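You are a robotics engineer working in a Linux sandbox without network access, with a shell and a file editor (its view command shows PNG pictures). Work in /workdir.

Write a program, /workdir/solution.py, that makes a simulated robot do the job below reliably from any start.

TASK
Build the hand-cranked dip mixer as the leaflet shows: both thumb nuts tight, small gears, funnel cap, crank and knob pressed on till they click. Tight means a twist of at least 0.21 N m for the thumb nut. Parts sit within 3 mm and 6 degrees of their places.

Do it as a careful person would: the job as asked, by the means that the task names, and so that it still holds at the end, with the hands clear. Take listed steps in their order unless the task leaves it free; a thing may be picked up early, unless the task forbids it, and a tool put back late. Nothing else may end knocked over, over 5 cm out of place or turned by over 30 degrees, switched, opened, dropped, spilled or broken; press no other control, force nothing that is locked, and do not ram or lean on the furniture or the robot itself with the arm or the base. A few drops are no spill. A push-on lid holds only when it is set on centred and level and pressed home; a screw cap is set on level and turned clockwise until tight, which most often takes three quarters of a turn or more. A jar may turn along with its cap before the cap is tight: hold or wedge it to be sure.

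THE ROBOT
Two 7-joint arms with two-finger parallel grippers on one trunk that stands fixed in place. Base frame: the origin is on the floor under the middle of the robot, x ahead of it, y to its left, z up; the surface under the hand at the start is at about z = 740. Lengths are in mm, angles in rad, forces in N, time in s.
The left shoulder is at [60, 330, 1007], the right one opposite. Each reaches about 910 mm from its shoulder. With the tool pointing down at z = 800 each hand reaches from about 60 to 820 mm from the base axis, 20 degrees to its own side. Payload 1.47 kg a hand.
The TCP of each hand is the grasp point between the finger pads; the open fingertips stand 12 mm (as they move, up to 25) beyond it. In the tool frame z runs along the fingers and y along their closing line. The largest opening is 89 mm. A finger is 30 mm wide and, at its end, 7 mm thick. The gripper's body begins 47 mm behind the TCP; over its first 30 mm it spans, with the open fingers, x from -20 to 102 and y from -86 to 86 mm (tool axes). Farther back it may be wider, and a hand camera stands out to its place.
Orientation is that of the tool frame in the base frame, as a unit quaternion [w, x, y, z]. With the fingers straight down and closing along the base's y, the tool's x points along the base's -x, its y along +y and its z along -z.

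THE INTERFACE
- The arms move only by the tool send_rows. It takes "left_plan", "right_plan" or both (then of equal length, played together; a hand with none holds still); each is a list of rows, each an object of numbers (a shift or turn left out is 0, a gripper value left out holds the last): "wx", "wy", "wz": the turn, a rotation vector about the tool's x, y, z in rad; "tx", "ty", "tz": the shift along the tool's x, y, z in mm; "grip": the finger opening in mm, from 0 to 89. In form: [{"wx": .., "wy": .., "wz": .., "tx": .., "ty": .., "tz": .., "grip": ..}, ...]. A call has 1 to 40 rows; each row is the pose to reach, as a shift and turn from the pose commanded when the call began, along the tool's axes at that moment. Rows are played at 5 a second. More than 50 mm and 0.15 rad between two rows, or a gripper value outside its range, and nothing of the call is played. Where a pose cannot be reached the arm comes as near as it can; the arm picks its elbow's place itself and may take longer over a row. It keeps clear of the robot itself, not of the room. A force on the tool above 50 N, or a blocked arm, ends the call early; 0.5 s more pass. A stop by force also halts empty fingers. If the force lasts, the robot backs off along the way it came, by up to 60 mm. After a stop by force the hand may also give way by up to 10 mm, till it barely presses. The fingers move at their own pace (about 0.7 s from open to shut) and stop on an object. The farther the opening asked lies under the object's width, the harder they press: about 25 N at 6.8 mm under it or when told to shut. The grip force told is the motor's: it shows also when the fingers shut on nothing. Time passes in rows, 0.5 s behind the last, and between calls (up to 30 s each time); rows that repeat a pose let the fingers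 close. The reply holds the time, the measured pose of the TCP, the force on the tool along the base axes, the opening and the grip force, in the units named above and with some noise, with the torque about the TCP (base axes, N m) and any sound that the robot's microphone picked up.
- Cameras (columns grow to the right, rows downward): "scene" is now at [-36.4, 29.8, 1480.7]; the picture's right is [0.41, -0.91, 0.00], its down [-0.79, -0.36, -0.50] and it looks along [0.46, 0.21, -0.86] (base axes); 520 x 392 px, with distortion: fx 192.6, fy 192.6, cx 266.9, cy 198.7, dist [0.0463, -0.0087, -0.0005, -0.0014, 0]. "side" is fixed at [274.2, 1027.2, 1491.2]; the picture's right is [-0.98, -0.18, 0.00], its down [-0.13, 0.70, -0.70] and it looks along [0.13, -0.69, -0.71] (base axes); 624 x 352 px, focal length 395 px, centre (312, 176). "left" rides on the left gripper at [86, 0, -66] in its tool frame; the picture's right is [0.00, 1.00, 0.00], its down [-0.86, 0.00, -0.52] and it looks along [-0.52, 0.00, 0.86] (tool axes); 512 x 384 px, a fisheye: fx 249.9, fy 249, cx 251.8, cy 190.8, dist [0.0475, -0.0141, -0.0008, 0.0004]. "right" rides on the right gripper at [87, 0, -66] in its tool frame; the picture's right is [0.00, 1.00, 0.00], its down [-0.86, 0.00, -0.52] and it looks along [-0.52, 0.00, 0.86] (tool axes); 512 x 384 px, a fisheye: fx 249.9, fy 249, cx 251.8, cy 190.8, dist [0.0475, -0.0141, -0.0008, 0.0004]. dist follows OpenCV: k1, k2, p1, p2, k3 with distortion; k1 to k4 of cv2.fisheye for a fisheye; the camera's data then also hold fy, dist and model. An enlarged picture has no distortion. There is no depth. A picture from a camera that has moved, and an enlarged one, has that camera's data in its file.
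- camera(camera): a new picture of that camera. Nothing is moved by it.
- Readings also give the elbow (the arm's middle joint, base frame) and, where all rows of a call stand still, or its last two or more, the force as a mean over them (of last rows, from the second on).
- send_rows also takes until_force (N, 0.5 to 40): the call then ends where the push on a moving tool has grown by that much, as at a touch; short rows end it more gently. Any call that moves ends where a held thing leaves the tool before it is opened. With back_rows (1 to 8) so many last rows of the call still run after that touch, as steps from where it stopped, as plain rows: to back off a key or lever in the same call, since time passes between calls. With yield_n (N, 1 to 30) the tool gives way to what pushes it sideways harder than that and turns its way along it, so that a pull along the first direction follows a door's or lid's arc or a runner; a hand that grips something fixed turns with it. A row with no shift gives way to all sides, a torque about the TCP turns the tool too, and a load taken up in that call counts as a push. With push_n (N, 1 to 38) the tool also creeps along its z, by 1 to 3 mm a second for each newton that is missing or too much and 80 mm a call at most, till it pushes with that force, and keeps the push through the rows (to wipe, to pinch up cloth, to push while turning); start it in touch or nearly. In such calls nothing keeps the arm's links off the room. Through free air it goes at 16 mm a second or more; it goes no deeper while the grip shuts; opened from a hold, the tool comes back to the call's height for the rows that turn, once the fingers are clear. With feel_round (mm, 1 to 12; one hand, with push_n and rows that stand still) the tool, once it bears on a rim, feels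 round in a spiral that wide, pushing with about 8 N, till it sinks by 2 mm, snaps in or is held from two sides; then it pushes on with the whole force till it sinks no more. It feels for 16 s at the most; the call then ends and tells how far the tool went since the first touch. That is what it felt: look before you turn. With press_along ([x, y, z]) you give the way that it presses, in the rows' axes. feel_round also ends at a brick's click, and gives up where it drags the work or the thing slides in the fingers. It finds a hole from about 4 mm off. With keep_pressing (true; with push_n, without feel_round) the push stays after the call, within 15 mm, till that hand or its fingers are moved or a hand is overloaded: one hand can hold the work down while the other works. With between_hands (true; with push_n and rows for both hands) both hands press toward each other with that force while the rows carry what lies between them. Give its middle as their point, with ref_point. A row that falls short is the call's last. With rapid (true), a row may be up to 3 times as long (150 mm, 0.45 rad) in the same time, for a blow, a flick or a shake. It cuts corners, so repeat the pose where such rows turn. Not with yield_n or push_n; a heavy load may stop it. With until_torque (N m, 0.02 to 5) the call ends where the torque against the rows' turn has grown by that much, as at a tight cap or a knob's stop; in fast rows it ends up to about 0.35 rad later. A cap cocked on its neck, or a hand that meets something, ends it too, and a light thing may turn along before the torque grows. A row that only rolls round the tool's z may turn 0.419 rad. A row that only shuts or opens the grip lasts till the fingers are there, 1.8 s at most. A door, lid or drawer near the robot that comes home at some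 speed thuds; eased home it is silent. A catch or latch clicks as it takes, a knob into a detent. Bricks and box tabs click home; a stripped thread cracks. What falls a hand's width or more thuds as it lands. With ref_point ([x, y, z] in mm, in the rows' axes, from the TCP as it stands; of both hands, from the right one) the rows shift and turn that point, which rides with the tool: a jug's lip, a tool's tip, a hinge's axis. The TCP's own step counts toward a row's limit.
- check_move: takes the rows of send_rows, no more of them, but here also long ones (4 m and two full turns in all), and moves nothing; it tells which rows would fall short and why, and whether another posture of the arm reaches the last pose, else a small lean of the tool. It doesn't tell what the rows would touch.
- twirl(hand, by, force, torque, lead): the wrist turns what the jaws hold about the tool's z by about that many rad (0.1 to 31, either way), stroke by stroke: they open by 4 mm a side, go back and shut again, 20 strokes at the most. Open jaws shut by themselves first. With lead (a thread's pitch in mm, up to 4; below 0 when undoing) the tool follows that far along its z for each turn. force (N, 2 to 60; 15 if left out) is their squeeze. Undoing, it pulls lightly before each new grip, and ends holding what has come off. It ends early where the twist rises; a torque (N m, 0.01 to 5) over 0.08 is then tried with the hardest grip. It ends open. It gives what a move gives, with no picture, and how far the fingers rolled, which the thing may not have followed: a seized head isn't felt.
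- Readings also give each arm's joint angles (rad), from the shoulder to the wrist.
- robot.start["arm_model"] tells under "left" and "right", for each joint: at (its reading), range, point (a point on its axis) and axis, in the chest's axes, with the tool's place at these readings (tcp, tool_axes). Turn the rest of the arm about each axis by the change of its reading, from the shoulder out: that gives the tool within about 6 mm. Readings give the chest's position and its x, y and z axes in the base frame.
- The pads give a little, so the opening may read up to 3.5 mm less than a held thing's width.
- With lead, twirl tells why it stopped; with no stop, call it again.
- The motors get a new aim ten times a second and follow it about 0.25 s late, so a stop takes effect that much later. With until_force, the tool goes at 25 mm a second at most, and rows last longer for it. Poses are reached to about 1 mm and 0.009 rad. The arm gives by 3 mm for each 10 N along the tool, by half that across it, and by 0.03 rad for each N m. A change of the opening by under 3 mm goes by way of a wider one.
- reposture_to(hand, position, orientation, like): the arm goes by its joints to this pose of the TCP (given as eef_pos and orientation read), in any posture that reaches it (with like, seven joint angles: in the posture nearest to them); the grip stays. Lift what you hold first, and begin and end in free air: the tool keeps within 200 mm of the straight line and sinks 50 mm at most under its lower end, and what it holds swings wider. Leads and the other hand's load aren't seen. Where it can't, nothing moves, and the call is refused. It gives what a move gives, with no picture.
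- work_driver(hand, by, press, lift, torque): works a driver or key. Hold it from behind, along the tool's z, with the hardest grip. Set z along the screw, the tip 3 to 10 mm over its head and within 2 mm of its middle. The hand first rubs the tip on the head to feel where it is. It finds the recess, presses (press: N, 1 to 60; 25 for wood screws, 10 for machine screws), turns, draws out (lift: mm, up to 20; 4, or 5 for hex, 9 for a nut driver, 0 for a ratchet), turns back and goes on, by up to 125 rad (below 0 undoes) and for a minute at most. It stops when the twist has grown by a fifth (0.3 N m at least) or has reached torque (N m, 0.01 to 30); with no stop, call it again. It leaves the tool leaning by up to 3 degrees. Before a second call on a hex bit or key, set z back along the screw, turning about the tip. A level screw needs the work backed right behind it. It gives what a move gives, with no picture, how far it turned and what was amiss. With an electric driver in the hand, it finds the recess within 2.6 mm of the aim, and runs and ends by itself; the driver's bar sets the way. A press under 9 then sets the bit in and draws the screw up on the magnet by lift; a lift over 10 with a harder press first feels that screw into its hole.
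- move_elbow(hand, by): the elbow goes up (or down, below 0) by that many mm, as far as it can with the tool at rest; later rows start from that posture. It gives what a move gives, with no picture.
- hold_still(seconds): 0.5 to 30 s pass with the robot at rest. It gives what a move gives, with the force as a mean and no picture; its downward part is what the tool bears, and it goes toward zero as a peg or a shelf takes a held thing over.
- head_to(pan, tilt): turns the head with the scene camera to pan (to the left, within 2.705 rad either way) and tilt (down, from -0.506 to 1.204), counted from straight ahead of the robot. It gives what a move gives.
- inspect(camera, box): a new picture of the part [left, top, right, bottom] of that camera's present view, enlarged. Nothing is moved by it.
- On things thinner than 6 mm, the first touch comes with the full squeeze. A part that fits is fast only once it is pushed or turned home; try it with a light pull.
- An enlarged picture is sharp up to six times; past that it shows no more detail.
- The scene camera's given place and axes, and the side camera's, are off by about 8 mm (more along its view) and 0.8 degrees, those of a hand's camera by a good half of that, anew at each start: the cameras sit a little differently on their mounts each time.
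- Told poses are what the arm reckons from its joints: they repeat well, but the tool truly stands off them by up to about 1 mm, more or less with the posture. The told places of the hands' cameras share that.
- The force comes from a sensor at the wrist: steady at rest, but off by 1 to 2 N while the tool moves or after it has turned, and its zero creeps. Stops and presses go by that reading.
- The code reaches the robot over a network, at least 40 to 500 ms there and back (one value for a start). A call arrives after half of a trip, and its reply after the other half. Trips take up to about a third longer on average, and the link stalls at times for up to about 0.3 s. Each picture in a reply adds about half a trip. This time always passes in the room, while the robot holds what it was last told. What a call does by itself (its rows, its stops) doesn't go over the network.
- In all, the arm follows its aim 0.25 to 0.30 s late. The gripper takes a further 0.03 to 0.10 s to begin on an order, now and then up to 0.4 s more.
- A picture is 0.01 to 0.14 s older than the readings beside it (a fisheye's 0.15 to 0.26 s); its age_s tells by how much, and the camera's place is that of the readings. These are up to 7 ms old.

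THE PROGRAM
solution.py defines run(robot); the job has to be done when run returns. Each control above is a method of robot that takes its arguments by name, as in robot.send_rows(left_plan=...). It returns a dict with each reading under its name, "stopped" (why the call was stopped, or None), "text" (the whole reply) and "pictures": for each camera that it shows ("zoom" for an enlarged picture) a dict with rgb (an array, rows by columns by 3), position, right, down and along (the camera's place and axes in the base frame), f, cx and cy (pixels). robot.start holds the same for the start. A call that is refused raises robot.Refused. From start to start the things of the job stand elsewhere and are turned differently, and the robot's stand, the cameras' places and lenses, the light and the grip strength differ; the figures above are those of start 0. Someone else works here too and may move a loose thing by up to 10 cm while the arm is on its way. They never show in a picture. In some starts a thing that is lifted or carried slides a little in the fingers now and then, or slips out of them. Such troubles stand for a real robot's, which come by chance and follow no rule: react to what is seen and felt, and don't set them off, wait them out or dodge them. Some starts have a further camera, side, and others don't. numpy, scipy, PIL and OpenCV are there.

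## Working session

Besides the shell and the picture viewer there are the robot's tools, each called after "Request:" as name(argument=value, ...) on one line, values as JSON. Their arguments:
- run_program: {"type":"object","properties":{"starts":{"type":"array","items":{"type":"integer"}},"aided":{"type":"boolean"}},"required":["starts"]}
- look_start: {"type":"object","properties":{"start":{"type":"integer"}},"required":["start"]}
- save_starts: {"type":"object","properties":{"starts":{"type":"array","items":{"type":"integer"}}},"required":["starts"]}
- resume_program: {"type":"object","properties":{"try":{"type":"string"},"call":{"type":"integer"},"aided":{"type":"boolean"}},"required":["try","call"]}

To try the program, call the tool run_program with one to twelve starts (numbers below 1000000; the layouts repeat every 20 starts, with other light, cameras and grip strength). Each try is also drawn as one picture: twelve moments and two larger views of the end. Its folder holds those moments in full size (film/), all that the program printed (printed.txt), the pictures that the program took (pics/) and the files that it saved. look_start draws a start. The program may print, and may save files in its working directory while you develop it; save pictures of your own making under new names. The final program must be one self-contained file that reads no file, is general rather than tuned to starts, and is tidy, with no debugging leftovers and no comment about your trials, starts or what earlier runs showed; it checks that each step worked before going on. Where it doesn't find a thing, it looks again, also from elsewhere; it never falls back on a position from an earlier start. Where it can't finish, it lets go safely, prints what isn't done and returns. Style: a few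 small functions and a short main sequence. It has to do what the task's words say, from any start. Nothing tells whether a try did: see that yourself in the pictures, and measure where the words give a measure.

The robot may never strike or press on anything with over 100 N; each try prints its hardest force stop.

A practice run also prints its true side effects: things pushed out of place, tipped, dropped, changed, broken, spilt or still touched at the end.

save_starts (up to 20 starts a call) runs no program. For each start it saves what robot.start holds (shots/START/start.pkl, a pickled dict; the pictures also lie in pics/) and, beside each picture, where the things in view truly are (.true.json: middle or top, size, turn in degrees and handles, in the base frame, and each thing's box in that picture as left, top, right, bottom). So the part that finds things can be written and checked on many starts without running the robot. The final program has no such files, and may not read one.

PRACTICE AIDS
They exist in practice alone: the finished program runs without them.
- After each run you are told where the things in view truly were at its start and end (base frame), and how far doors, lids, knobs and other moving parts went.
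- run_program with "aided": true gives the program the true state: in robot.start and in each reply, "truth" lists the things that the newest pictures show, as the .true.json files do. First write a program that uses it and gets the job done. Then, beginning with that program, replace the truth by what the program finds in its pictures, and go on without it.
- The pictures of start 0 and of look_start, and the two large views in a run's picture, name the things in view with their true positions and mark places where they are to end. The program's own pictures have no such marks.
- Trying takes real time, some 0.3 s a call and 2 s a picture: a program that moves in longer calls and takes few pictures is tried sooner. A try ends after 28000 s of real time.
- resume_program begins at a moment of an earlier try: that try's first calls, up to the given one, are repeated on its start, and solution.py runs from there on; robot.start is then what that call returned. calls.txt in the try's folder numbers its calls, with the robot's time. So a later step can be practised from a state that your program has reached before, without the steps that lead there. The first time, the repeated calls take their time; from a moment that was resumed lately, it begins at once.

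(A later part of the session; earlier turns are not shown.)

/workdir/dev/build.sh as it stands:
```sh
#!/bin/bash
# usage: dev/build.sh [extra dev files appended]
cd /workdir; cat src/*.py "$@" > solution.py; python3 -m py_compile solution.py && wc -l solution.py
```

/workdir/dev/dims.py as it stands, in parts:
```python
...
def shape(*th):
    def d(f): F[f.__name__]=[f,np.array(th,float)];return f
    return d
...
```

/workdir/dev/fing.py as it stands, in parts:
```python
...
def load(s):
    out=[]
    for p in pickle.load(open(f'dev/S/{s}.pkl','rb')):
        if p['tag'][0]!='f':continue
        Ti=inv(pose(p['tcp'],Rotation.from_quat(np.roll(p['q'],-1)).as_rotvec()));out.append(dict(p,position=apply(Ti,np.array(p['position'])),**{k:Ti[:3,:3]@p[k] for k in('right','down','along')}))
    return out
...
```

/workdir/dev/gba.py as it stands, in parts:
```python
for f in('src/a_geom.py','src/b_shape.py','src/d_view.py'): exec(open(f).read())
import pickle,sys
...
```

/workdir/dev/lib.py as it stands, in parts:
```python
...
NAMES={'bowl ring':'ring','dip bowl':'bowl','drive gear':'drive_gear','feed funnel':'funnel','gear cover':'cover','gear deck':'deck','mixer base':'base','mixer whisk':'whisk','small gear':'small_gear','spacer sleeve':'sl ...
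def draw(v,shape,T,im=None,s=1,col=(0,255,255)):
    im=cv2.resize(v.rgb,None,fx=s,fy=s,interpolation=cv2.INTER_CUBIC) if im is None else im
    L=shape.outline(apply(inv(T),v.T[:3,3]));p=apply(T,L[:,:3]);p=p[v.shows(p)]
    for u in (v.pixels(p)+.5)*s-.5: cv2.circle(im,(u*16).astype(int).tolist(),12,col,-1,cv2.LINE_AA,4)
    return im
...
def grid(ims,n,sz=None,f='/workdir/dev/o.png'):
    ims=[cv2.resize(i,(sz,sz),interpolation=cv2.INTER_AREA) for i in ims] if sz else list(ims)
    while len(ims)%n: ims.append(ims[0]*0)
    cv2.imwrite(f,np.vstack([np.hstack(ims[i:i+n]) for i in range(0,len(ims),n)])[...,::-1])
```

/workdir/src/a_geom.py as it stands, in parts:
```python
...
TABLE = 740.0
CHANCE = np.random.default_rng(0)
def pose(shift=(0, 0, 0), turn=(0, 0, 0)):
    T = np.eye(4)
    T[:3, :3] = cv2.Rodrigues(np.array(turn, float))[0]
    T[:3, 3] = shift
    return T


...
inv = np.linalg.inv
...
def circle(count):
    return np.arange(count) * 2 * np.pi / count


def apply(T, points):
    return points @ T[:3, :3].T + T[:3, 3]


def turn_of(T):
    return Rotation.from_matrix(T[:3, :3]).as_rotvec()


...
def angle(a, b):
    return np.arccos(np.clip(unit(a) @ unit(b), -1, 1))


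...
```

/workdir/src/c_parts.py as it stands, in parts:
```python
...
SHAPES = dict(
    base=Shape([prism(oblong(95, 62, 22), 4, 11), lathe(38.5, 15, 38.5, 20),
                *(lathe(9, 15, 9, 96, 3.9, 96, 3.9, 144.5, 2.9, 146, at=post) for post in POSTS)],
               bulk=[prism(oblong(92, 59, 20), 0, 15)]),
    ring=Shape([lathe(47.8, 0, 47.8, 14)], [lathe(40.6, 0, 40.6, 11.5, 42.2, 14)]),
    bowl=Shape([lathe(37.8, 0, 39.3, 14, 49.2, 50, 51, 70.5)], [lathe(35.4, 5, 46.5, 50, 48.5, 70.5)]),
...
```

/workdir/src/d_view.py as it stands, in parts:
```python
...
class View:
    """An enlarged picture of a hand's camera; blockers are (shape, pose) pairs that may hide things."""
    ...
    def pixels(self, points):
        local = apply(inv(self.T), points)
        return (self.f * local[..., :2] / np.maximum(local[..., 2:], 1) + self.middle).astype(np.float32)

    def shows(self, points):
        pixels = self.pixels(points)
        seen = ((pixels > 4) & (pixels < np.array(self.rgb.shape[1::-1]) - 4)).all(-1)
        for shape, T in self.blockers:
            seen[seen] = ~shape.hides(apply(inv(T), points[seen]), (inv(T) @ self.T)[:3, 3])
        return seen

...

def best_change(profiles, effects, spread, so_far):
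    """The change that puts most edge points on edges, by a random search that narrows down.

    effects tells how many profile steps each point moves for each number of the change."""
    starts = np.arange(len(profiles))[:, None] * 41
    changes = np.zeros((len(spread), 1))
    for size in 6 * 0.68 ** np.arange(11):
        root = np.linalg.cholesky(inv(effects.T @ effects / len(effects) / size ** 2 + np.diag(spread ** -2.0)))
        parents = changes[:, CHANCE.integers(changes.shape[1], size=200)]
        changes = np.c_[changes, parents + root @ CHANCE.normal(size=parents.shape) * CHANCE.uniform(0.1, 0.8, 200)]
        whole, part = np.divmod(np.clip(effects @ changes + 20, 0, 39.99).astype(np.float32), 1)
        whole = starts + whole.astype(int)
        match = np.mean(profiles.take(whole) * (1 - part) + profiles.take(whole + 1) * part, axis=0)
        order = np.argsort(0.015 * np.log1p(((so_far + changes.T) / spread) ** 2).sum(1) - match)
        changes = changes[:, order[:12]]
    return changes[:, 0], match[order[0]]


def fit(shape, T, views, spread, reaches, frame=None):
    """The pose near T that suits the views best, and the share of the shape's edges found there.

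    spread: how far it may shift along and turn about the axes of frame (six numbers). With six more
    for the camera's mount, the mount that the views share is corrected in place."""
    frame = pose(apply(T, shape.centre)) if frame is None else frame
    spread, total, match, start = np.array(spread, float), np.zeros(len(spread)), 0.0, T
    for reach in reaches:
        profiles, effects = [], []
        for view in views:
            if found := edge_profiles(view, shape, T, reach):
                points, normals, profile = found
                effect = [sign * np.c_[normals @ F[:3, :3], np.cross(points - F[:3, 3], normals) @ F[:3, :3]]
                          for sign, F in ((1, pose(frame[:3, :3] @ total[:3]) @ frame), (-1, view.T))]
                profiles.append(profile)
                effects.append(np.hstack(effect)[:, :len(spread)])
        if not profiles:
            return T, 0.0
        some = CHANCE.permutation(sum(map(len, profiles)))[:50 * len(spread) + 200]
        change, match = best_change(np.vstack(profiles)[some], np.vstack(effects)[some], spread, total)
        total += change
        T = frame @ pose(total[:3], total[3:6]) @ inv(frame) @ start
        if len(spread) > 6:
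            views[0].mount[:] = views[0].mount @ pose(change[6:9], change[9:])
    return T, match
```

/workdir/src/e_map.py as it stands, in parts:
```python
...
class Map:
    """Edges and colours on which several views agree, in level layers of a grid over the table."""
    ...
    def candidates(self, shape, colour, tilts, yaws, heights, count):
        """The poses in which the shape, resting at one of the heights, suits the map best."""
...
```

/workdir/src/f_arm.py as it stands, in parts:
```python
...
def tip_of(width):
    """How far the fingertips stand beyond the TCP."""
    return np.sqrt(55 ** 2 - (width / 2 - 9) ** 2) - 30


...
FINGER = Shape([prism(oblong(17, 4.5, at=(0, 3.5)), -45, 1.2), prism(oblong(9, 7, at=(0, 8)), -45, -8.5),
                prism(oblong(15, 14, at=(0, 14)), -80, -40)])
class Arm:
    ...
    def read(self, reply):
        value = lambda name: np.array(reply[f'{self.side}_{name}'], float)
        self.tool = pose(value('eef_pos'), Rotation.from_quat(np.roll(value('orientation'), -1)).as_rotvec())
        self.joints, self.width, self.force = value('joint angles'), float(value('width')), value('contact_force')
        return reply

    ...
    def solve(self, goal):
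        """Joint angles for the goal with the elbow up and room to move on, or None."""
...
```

View /workdir/dev/leafAs.png

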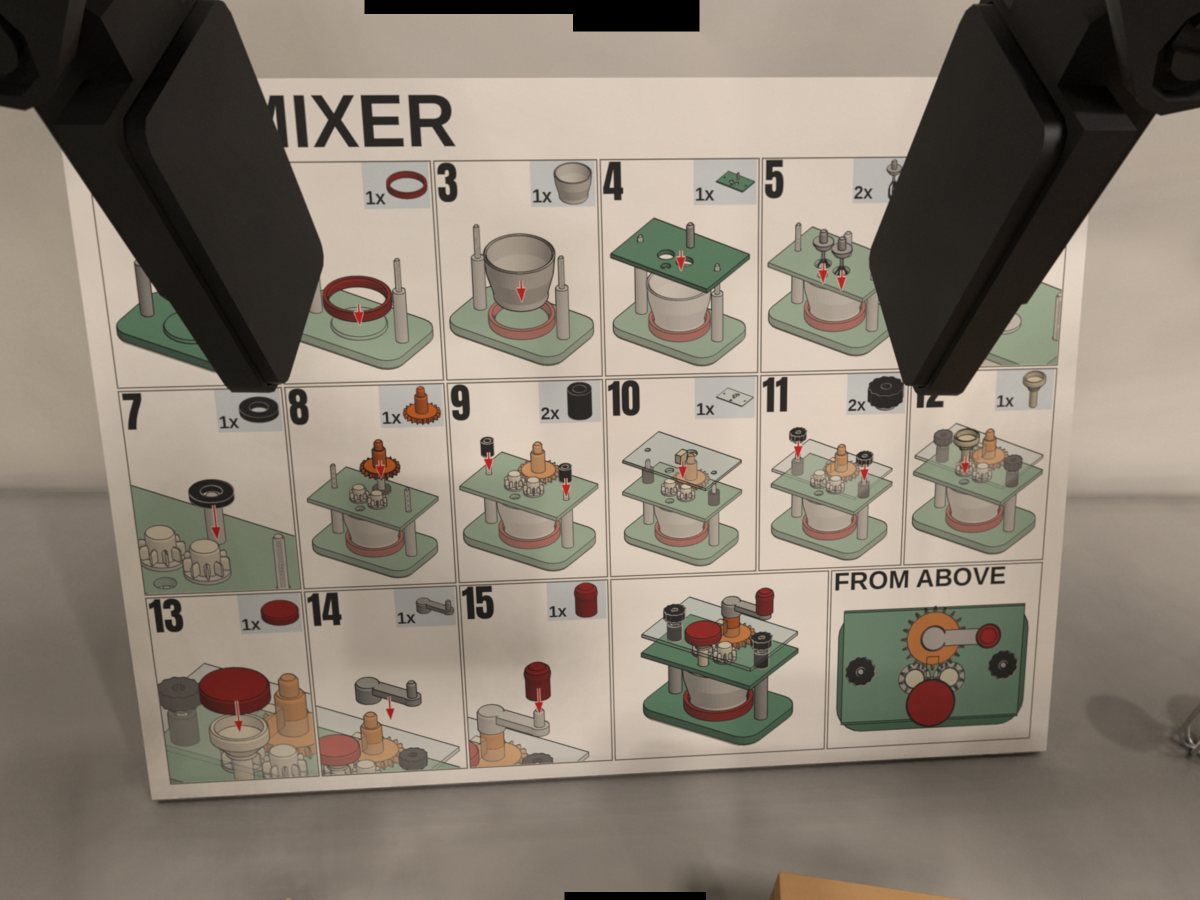

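```bash
cd /workdir; python3 - <<'E'
import pickle
t=pickle.load(open('dev/truth.pkl','rb'))
for x in t[18]: print(x)
E
ls runs/010_start38 runs/010_start38/pics | head -30; cat dev/t_map.py
```

```text
{'name': 'mixer base', 'centre': [578.0, 204.0, 813.0], 'size': [190.0, 124.0, 146.0], 'yaw': 13.0, 'tilt': 0, 'foot_top_z': [740.0, 886.0], 'box': [111, 125, 214, 260]}
{'name': 'bowl ring', 'centre': [497.0, 439.0, 747.0], 'size': [94.0, 94.0, 14.0], 'yaw': -91.0, 'tilt': 0, 'foot_top_z': [740.0, 754.0], 'box': [276, 105, 339, 167]}
{'name': 'dip bowl', 'centre': [647.0, 390.0, 775.0], 'size': [102.0, 102.0, 71.0], 'yaw': -80.0, 'tilt': 0, 'foot_top_z': [740.0, 811.0], 'box': [244, 196, 308, 260]}
{'name': 'gear deck', 'centre': [435.0, 447.0, 775.0], 'size': [180.0, 116.0, 44.0], 'yaw': 88.0, 'tilt': 2, 'foot_top_z': [751.0, 800.0], 'box': [254, 54, 389, 144]}
{'name': 'mixer whisk', 'centre': [558.0, 11.0, 760.0], 'size': [32.0, 32.0, 91.0], 'yaw': -111.0, 'tilt': 77, 'foot_top_z': [732.0, 787.0], 'box': [60, 159, 80, 196]}
{'name': 'mixer whisk', 'centre': [629.0, 74.0, 785.0], 'size': [32.0, 32.0, 91.0], 'yaw': -8.0, 'tilt': 0, 'foot_top_z': [740.0, 831.0], 'box': [87, 202, 116, 237]}
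{'name': 'thrust washer', 'centre': [535.0, 53.0, 761.0], 'size': [29.0, 29.0, 5.0], 'yaw': -90.0, 'tilt': 0, 'foot_top_z': [759.0, 764.0], 'box': [76, 159, 92, 176]}
{'name': 'drive gear', 'centre': [470.0, -123.0, 778.0], 'size': [65.0, 65.0, 56.0], 'yaw': 161.0, 'tilt': 0, 'foot_top_z': [750.0, 806.0], 'box': [-4, 122, 30, 159]}
{'name': 'spacer sleeve', 'centre': [372.0, -35.0, 752.0], 'size': [19.0, 19.0, 24.0], 'yaw': 121.0, 'tilt': 0, 'foot_top_z': [740.0, 764.0], 'box': [22, 76, 42, 94]}
{'name': 'spacer sleeve', 'centre': [366.0, 225.0, 752.0], 'size': [19.0, 19.0, 24.0], 'yaw': 66.0, 'tilt': 0, 'foot_top_z': [740.0, 764.0], 'box': [150, 45, 172, 62]}
{'name': 'gear cover', 'centre': [709.0, 567.0, 763.0], 'size': [180.0, 112.0, 22.0], 'yaw': -5.0, 'tilt': 6, 'foot_top_z': [745.0, 780.0], 'box': [321, 202, 395, 272]}
{'name': 'feed funnel', 'centre': [626.0, -155.0, 811.0], 'size': [41.0, 41.0, 62.0], 'yaw': -95.0, 'tilt': 0, 'foot_top_z': [780.0, 841.0], 'box': [1, 208, 28, 238]}
{'name': 'small gear', 'centre': [372.0, 46.0, 749.0], 'size': [31.0, 32.0, 19.0], 'yaw': -41.0, 'tilt': 0, 'foot_top_z': [740.0, 759.0], 'box': [54, 63, 77, 88]}
{'name': 'small gear', 'centre': [343.0, -192.0, 749.0], 'size': [31.0, 32.0, 19.0], 'yaw': 86.0, 'tilt': 0, 'foot_top_z': [740.0, 759.0], 'box': [-22, 75, -4, 99]}
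{'name': 'thumb nut', 'centre': [407.0, -261.0, 748.0], 'size': [29.0, 29.0, 17.0], 'yaw': 38.0, 'tilt': 0, 'foot_top_z': [740.0, 757.0], 'box': [-29, 112, -16, 130]}
{'name': 'thumb nut', 'centre': [539.0, -32.0, 758.0], 'size': [29.0, 29.0, 17.0], 'yaw': 94.0, 'tilt': 0, 'foot_top_z': [750.0, 767.0], 'box': [44, 162, 60, 180]}
runs/010_start38:
P.pkl
calls.txt
film
film.png
pics
printed.txt
solution.py

runs/010_start38/pics:
000_left.json
000_left.png
000_right.json
000_right.png
000_scene.json
000_scene.png
000_side.json
000_side.png
005_zoom.json
005_zoom.png
008_zoom.json
008_zoom.png
012_zoom.json
012_zoom.png
015_zoom.json
015_zoom.png
019_zoom.json
019_zoom.png
022_zoom.json
022_zoom.png
exec(open('dev/lib.py').read())
ims=[]
for s in(0,6):
    t=time.time();m=Map(survey(s),(140,-450),(830,720));print(time.time()-t)
    E=[];t=time.time()
    for l in range(0,70):
        v,n=m.blend(l,0);E.append(np.hypot(v[...,0],v[...,1])*(n>2.5))
    E=np.array(E);print(time.time()-t)
    mx=E.max(0);ar=E.argmax(0)
    c=cv2.applyColorMap((ar*255/70).astype(np.uint8),cv2.COLORMAP_TURBO)[...,::-1]
    ims.append(cv2.resize((c*np.clip((mx-.45)*4,0,1)[...,None]).astype(np.uint8)[::-1,::-1],None,fx=1.6,fy=1.6,interpolation=0))
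    ims.append(cv2.resize(np.dstack([np.clip(E[4]*255,0,255),np.clip(E[7]*255,0,255),m.blend(4,0)[1]*15]).astype(np.uint8)[::-1,::-1],None,fx=1.6,fy=1.6,interpolation=0))
grid(ims,2)
```

```bash
cd /workdir; cat >> dev/lib.py <<'E'
TRUTH=pickle.load(open('/workdir/dev/truth.pkl','rb'))
def load(s):
    f=sorted(glob.glob(f'/workdir/runs/*_start{s}/P.pkl'))[-1];M={'left':np.eye(4),'right':np.eye(4)};out={'survey':[],'cal':[]}
    for p in pickle.load(open(f,'rb')):
        fin=pose([0,p['w']/2,tip_of(p['w'])]);v=View(p,M[p['hand']],[(FINGER,p['tool']@pose(turn=t*Z)@fin) for t in(0,np.pi)]);v.hand=p['hand'];out[p['tag']].append(v)
    return out['survey'],out['cal'],M
E
cat > dev/t_cal.py <<'E'
exec(open('/workdir/dev/lib.py').read())
s=int(sys.argv[1]);S,C,M=load(s);tr=TRUTH[s%20]
b=[t for t in tr if t['name']=='mixer base'][0]
T0=pose([*b['centre'][:2],TABLE],np.radians(b['yaw'])*Z);print(T0[:3,3],b['yaw'])
ims=[]
for h in('left','right'):
  for rep in range(3):
    M[h][:]=np.eye(4);vs=[v for v in C if v.hand==h];t=time.time()
    T=T0@pose(CHANCE.normal(size=3)*[4,4,0],CHANCE.normal()*.03*Z)
    T,m=fit(SHAPES['base'],T,vs,[6,6,.3,.001,.001,.04,3,3,5,.006,.006,.006],[16,12,8,5,3,2,2],frame=T)
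    print(h,T[:3,3],np.degrees(turn_of(T)),'m',round(m,2),M[h][:3,3],np.degrees(turn_of(M[h])),round(time.time()-t,1))
  ims+=[draw(v,SHAPES['base'],T) for v in vs]
grid(ims,4,450)
E
python3 dev/t_cal.py 38
```

```text
[578. 204. 740.] 13.0
left [578.24 204.67 739.99] [ 0.01  0.   12.93] m 0.64 [-6.86 -1.08  0.46] [0.04 0.13 0.29] 0.9
left [578.33 204.72 739.98] [ 0.01 -0.03 12.98] m 0.65 [-7.15 -1.04  0.31] [0.02 0.2  0.18] 0.9
left [578.17 204.66 739.97] [ 0.    0.01 13.12] m 0.64 [-7.13 -0.9   0.32] [0.06 0.24 0.07] 0.9
right [576.63 205.13 740.01] [ 0.01  0.   13.06] m 0.58 [0.83 2.67 0.18] [ 0.04  0.31 -0.02] 0.9
right [576.59 205.11 739.93] [ 0.   -0.01 12.9 ] m 0.59 [0.73 2.53 0.44] [0.02 0.31 0.08] 0.9
right [576.63 205.04 740.04] [-0.   -0.01 12.87] m 0.59 [ 0.87  2.89 -0.14] [0.04 0.3  0.06] 0.9
```

View /workdir/dev/o.png

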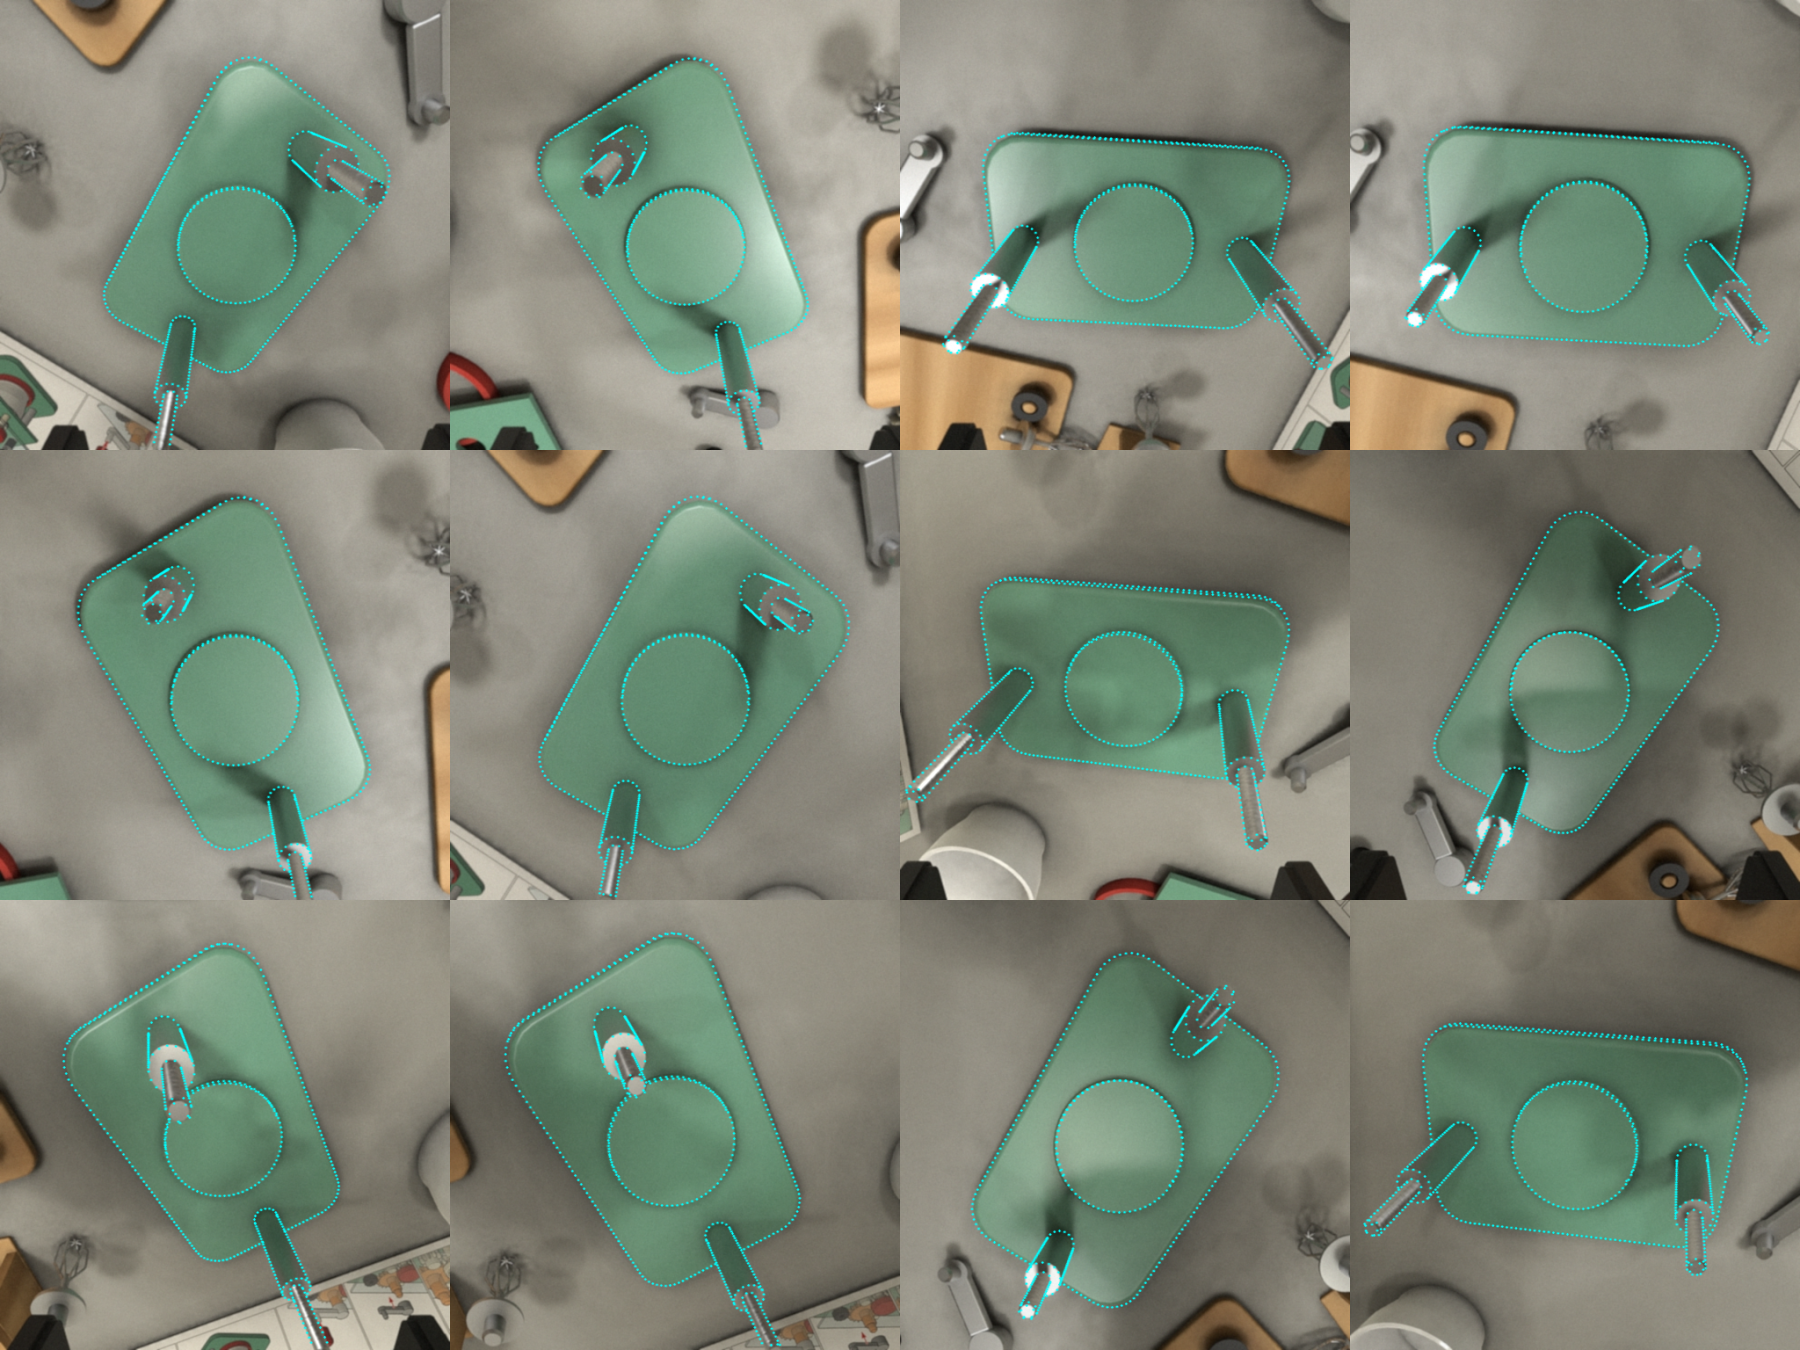

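```bash
cd /workdir; python3 - <<'E'
s=open('src/d_view.py').read()
old=s[s.index("def best_change"):s.index("def fit(")]
new='''def sampled(profiles, steps):
    """Each profile's values at its row of steps from the middle."""
    whole, part = np.divmod(np.clip(steps + 20, 0, 39.99).astype(np.float32), 1)
    whole = np.arange(len(profiles))[:, None] * 41 + whole.astype(int)
    return profiles.take(whole) * (1 - part) + profiles.take(whole + 1) * part


def best_change(profiles, effects, spread, so_far):
    """The change that puts most edge points on edges: a random search that narrows down, then least squares.

    effects tells how many profile steps each point moves for each number of the change."""
    some = CHANCE.permutation(len(profiles))[:30 * len(spread) + 150]
    changes, prior = np.zeros((len(spread), 1)), np.diag(spread ** -2.0)
    for size in 6 * 0.68 ** np.arange(8):
        root = np.linalg.cholesky(inv(effects[some].T @ effects[some] / len(some) / size ** 2 + prior))
        parents = changes[:, CHANCE.integers(changes.shape[1], size=160)]
        changes = np.c_[changes, parents + root @ CHANCE.normal(size=parents.shape) * CHANCE.uniform(0.1, 0.8, 160)]
        match = sampled(profiles[some], effects[some] @ changes).mean(0)
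        changes = changes[:, np.argsort(0.015 * np.log1p(((so_far + changes.T) / spread) ** 2).sum(1) - match)[:12]]
    change, near = changes[:, 0], np.arange(-3, 3.1, 0.5)
    for _ in range(6):
        weights = sampled(profiles, (effects @ change)[:, None] + near) ** 4 * np.exp(-near ** 2 / 4) * 8 / len(profiles)
        change = change + np.linalg.solve(effects.T * weights.sum(1) @ effects + prior / 4,
                                          1.5 * effects.T @ (weights @ near) - prior @ (so_far + change) / 4)
    return change, sampled(profiles, (effects @ change)[:, None]).mean()


'''
s=s.replace(old,new)
s=s.replace('''        some = CHANCE.permutation(sum(map(len, profiles)))[:50 * len(spread) + 200]
        change, match = best_change(np.vstack(profiles)[some], np.vstack(effects)[some], spread, total)''','''        change, match = best_change(np.vstack(profiles), np.vstack(effects), spread, total)''')
open('src/d_view.py','w').write(s)
E
python3 dev/t_cal.py 38
```

```text
[578. 204. 740.] 13.0
left [578.2  204.7  740.01] [ 0.02  0.01 12.94] m 0.64 [-7.02 -1.16  0.41] [0.03 0.17 0.26] 0.7
left [578.2  204.7  740.01] [ 0.02  0.01 12.91] m 0.64 [-6.98 -1.16  0.41] [0.03 0.15 0.28] 0.7
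left [578.2  204.7  740.01] [ 0.02  0.01 12.94] m 0.64 [-7.02 -1.16  0.41] [0.03 0.17 0.26] 0.7
right [576.62 205.11 739.99] [ 0.01  0.01 12.91] m 0.59 [0.61 2.96 0.55] [0.09 0.34 0.07] 0.6
right [576.62 205.1  739.99] [ 0.01  0.01 12.91] m 0.59 [0.62 2.96 0.54] [0.09 0.34 0.07] 0.6
right [576.62 205.1  739.99] [ 0.01  0.01 12.9 ] m 0.59 [0.63 2.96 0.54] [0.09 0.33 0.08] 0.6
```

```bash
cd /workdir; cat >> dev/lib.py <<'E'
def calibrated(s):
    S,C,M=load(s);b=[t for t in TRUTH[s%20] if t['name']=='mixer base'][0]
    for h in M:
        T=pose([*b['centre'][:2],TABLE],np.radians(b['yaw'])*Z)
        fit(SHAPES['base'],T,[v for v in C if v.hand==h],[6,6,.3,.001,.001,.04,3,3,5,.006,.006,.006],[16,10,5,2],frame=T)
    return S,C,M
def truth(s,kind): return [t for t in TRUTH[s%20] if NAMES.get(t['name'])==kind]
E
cat > dev/t_det.py <<'E'
exec(open('/workdir/dev/lib.py').read())
s=int(sys.argv[1]);S,C,M=calibrated(s)
t=time.time();m=Map(S,(140,-450),(830,720));print('map',time.time()-t)
COL=dict(base='green',ring='red',bowl='pale',deck='green',whisk='metal',small_gear='pale',washer='black',drive_gear='orange',sleeve='black',cover='glass',nut='black',funnel='pale',cap='red',crank='metal',knob='red',rack='wood')
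for k,c in COL.items():
    sh=SHAPES[k];t=time.time()
    tl=[(0,0,0)] if k!='crank' else [(0,.22,0)]
    H=dict(funnel=[40],washer=[0,10,19],whisk=[0,6.5,10],base=[0],rack=[0]).get(k,[0,10,14])
    cs=m.candidates(sh,c,tl,circle(60),H,5);t1=time.time()-t
    print(k,round(t1,1),[(t['centre'],t['tilt']) for t in truth(s,k)])
    for T,sc in cs:
        c0=apply(T,sh.centre);vs=[v for v in S if v.shows(c0[None])[0]];t=time.time()
        T2,ma=fit(sh,T,vs,[3,3,4,.05,.05,.06],[8,4,2])
        print('    ',c0.round(),round(float(sc),2),len(vs),apply(T2,sh.centre).round(1),round(np.degrees(angle(T2[:3,2],Z))),round(float(ma),2),round(time.time()-t,1))
E
python3 dev/t_det.py 38
```

```text
map 3.800204038619995
base 2.3 [([578.0, 204.0, 813.0], 0)]
     [578. 204. 813.] 0.57 6 [578.3 204.1 812.9] 0 0.58 0.2
     [434. 450. 813.] 0.31 5 [432.  451.1 821.6] 1 0.3 0.3
     [532. 192. 813.] 0.17 6 [533.1 190.5 813.1] 2 0.18 0.3
     [438. 486. 813.] 0.15 6 [437.2 485.5 811.9] 1 0.17 0.3
     [630. 214. 813.] 0.15 5 [631.6 213.4 814.2] 2 0.16 0.2
ring 2.3 [([497.0, 439.0, 747.0], 0)]
     [498. 440. 747.] 0.26 9 [497.8 438.8 745.8] 1 0.48 0.3
bowl 3.1 [([647.0, 390.0, 775.0], 0)]
     [648. 390. 775.] 0.51 4 [647.8 389.3 774.2] 0 0.56 0.2
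     [766. 202. 789.] 0.14 3 [767.9 200.4 788.2] 1 0.18 0.2
     [776. 162. 775.] 0.13 2 [778.  161.4 775.4] 1 0.23 0.1
     [776.  64. 775.] 0.12 4 [775.   63.5 774.9] 1 0.2 0.2
     [764. 166. 775.] 0.12 3 [765.5 166.4 775.3] 1 0.19 0.2
deck 2.8 [([435.0, 447.0, 775.0], 2)]
     [436. 448. 772.] 0.49 7 [435.9 447.5 774.4] 2 0.81 0.2
     [582. 212. 762.] 0.22 7 [581.5 206.2 765.8] 4 0.22 0.3
     [570. 204. 772.] 0.21 7 [568.2 204.9 773.6] 3 0.23 0.3
     [468. 478. 776.] 0.19 6 [469.5 477.9 775.1] 1 0.36 0.2
     [436. 412. 776.] 0.18 5 [434.6 412.6 774.6] 2 0.37 0.2
whisk 2.9 [([558.0, 11.0, 760.0], 77), ([629.0, 74.0, 785.0], 0)]
     [628.  74. 786.] 0.5 6 [629.7  74.  786. ] 1 0.6 0.1
     [772. 386. 792.] 0.2 2 [770.9 387.5 792.1] 3 0.27 0.1
     [766. 400. 796.] 0.2 2 [767.  403.4 797.6] 6 0.29 0.1
     [794.  98. 796.] 0.19 4 [796.2  98.  793.5] 1 0.22 0.1
     [792. 132. 792.] 0.19 2 [793.6 131.  788.4] 1 0.32 0.1
small_gear 1.1 [([372.0, 46.0, 749.0], 0), ([343.0, -192.0, 749.0], 0)]
     [372.  46. 750.] 0.49 9 [371.9  46.2 749.3] 1 0.84 0.2
     [ 342. -192.  750.] 0.36 7 [ 341.9 -191.2  749.5] 1 0.81 0.2
     [762. 202. 750.] 0.19 4 [761.7 199.6 750.3] 1 0.34 0.1
     [818. 278. 764.] 0.17 2 [816.8 276.9 766. ] 3 0.43 0.0
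     [764. 120. 760.] 0.17 4 [764.4 121.5 756.1] 3 0.3 0.1
washer 0.3 [([535.0, 53.0, 761.0], 0)]
     [534.  54. 762.] 0.56 9 [535.   53.7 761.6] 1 0.53 0.2
     [ 406. -260.  753.] 0.37 8 [ 405.4 -260.   752.5] 3 0.4 0.2
     [538. -32. 762.] 0.37 8 [538.4 -31.9 759.7] 6 0.4 0.2
     [368. 226. 753.] 0.31 8 [371.9 227.  742.2] 1 0.35 0.2
     [372. -34. 753.] 0.3 9 [371.6 -32.7 753. ] 3 0.32 0.2
drive_gear 2.5 [([470.0, -123.0, 778.0], 0)]
     [ 470. -122.  778.] 0.43 4 [ 469.  -121.8  777.5] 0 0.63 0.1
sleeve 1.1 [([372.0, -35.0, 752.0], 0), ([366.0, 225.0, 752.0], 0)]
     [372. -34. 752.] 0.62 9 [371.5 -34.5 752. ] 0 0.72 0.2
     [366. 224. 752.] 0.6 7 [367.  225.  751.5] 1 0.8 0.1
     [534.  52. 752.] 0.26 9 [531.3  50.6 747.3] 3 0.27 0.2
     [786.  96. 766.] 0.24 4 [786.7  98.5 765.6] 8 0.38 0.1
     [790.  28. 766.] 0.23 4 [788.8  24.7 771.7] 8 0.36 0.1
cover 1.4 [([709.0, 567.0, 763.0], 6)]
     [710. 564. 760.] 0.35 5 [709.7 565.9 762. ] 4 0.6 0.2
     [712. 598. 760.] 0.19 4 [711.1 597.7 762. ] 2 0.32 0.1
     [684. 568. 760.] 0.15 4 [686.1 567.9 762.4] 3 0.29 0.2
     [608. 586. 750.] 0.14 5 [607.5 588.9 754.2] 5 0.37 0.2
     [698. 598. 760.] 0.13 4 [698.6 598.4 762. ] 2 0.25 0.1
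nut 0.0 [([407.0, -261.0, 748.0], 0), ([539.0, -32.0, 758.0], 0)]
     [ 406. -260.  748.] 0.62 8 [ 405.3 -260.1  748.5] 2 0.59 0.1
     [538. -32. 758.] 0.61 8 [538.2 -31.7 758.3] 2 0.61 0.1
     [534.  54. 758.] 0.46 9 [534.8  53.7 756.8] 1 0.53 0.1
     [374. -32. 748.] 0.27 9 [372.2 -30.  745.2] 3 0.38 0.1
     [368. 224. 748.] 0.26 8 [371.  226.2 748.4] 5 0.34 0.1
funnel 0.6 [([626.0, -155.0, 811.0], 0)]
     [ 624. -154.  811.] 0.37 5 [ 626.1 -154.   810.6] 2 0.71 0.2
     [768. 252. 811.] 0.16 2 [768.1 255.7 808.4] 3 0.24 0.1
     [762. 312. 811.] 0.15 3 [763.9 316.4 806.9] 2 0.2 0.1
     [806. 262. 811.] 0.15 2 [806.2 261.8 808.8] 3 0.27 0.1
     [802. 254. 811.] 0.15 2 [804.9 252.4 808.4] 3 0.25 0.1
cap 0.0 []
     [774. -34. 746.] 0.23 4 [772.9 -31.5 746.5] 4 0.23 0.1
     [520. 428. 746.] 0.17 8 [518.1 427.  751.2] 2 0.33 0.2
crank 0.9 []
     [432. 196. 755.] 0.38 8 [431.3 195.7 754.9] 12 0.49 0.2
     [418. 196. 755.] 0.26 8 [419.3 197.1 754.5] 13 0.3 0.2
     [382.  68. 755.] 0.22 8 [381.9  67.4 754.2] 14 0.27 0.2
     [764.  98. 755.] 0.22 4 [765.3  95.7 752.9] 13 0.27 0.1
     [758. 174. 755.] 0.21 4 [758.2 173.6 754. ] 12 0.3 0.1
knob 1.2 []
     [774. -40. 756.] 0.54 4 [774.7 -40.5 757.7] 0 0.62 0.1
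     [776.  60. 756.] 0.27 4 [773.6  60.4 763.2] 3 0.39 0.1
     [764. 378. 770.] 0.17 4 [764.2 379.1 767.2] 4 0.34 0.1
rack 0.7 []
     [632. -80. 779.] 0.59 7 [632.2 -79.5 779. ] 0 0.61 0.2
     [ 630. -102.  779.] 0.28 7 [ 630.  -103.3  777.9] 0 0.4 0.2
     [636. -42. 779.] 0.28 7 [635.6 -43.  778.2] 0 0.38 0.2
     [640.  -6. 779.] 0.27 4 [639.4  -5.3 778.8] 0 0.46 0.1
     [638. -26. 779.] 0.26 4 [637.2 -26.6 778.2] 1 0.36 0.1
```

```bash
cd /workdir; cat >> dev/lib.py <<'E'
def ortho(S,z=750,lo=(140,-450),hi=(860,720),s=1.5):
    x,y=np.meshgrid(np.arange(hi[0],lo[0],-1/s),np.arange(hi[1],lo[1],-1/s),indexing='ij');P=np.dstack([x,y,0*x+z])
    best=np.full(x.shape,1e9);im=np.zeros((*x.shape,3),np.uint8)
    for v in S:
        px=v.pixels(P);ok=((px>2)&(px<509)).all(2);d=np.hypot(x-v.T[0,3],y-v.T[1,3]);u=ok&(d<best)
        im[u]=cv2.remap(v.rgb,px,None,cv2.INTER_LINEAR)[u];best[u]=d[u]
    for X_ in range(200,900,100): cv2.putText(im,str(X_),(0,int((hi[0]-X_)*s)),0,.5,(0,0,255))
    for Y_ in range(-400,800,100): cv2.putText(im,str(Y_),(int((hi[1]-Y_)*s),12),0,.5,(0,0,255))
    return im
E
python3 - <<'E'
exec(open('/workdir/dev/lib.py').read())
S,C,M=calibrated(38);grid([ortho(S)],1)
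E
```

```text
(no output)
```

View /workdir/dev/o.png

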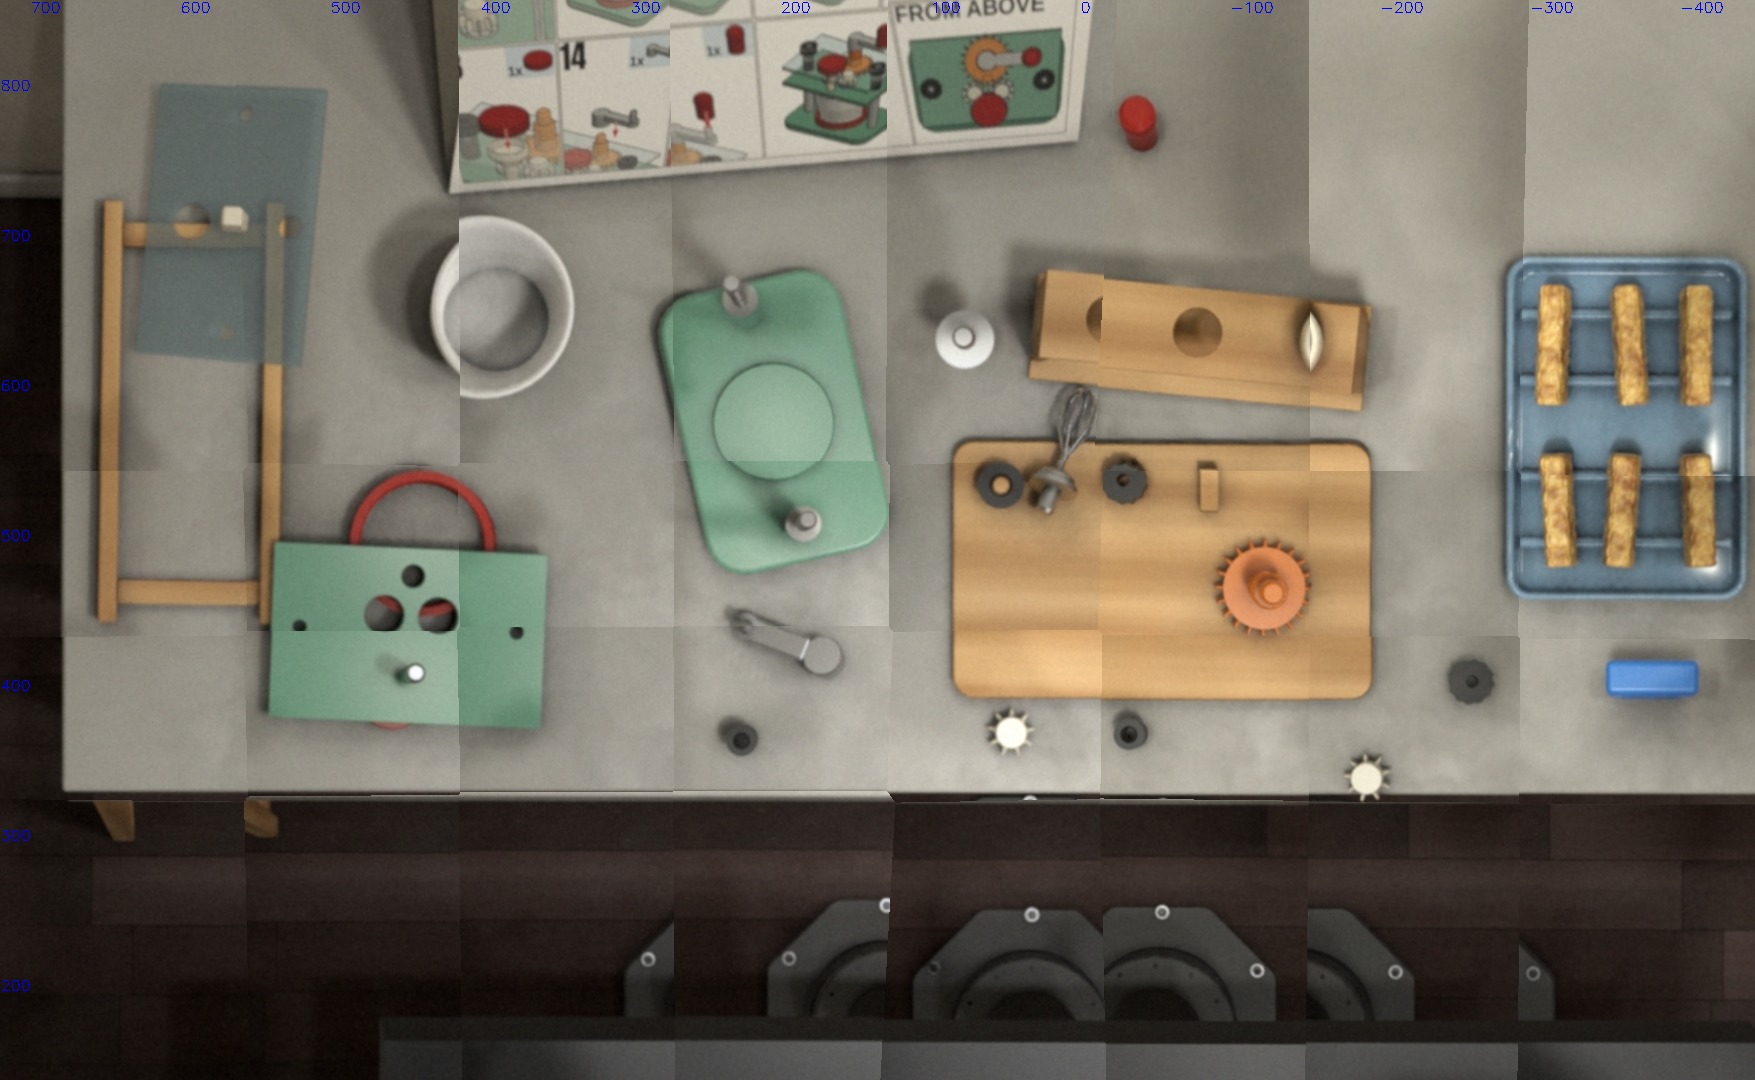

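```bash
cd /workdir
dev/build.sh dev/x_survey.py
```

```text
596 solution.py
```

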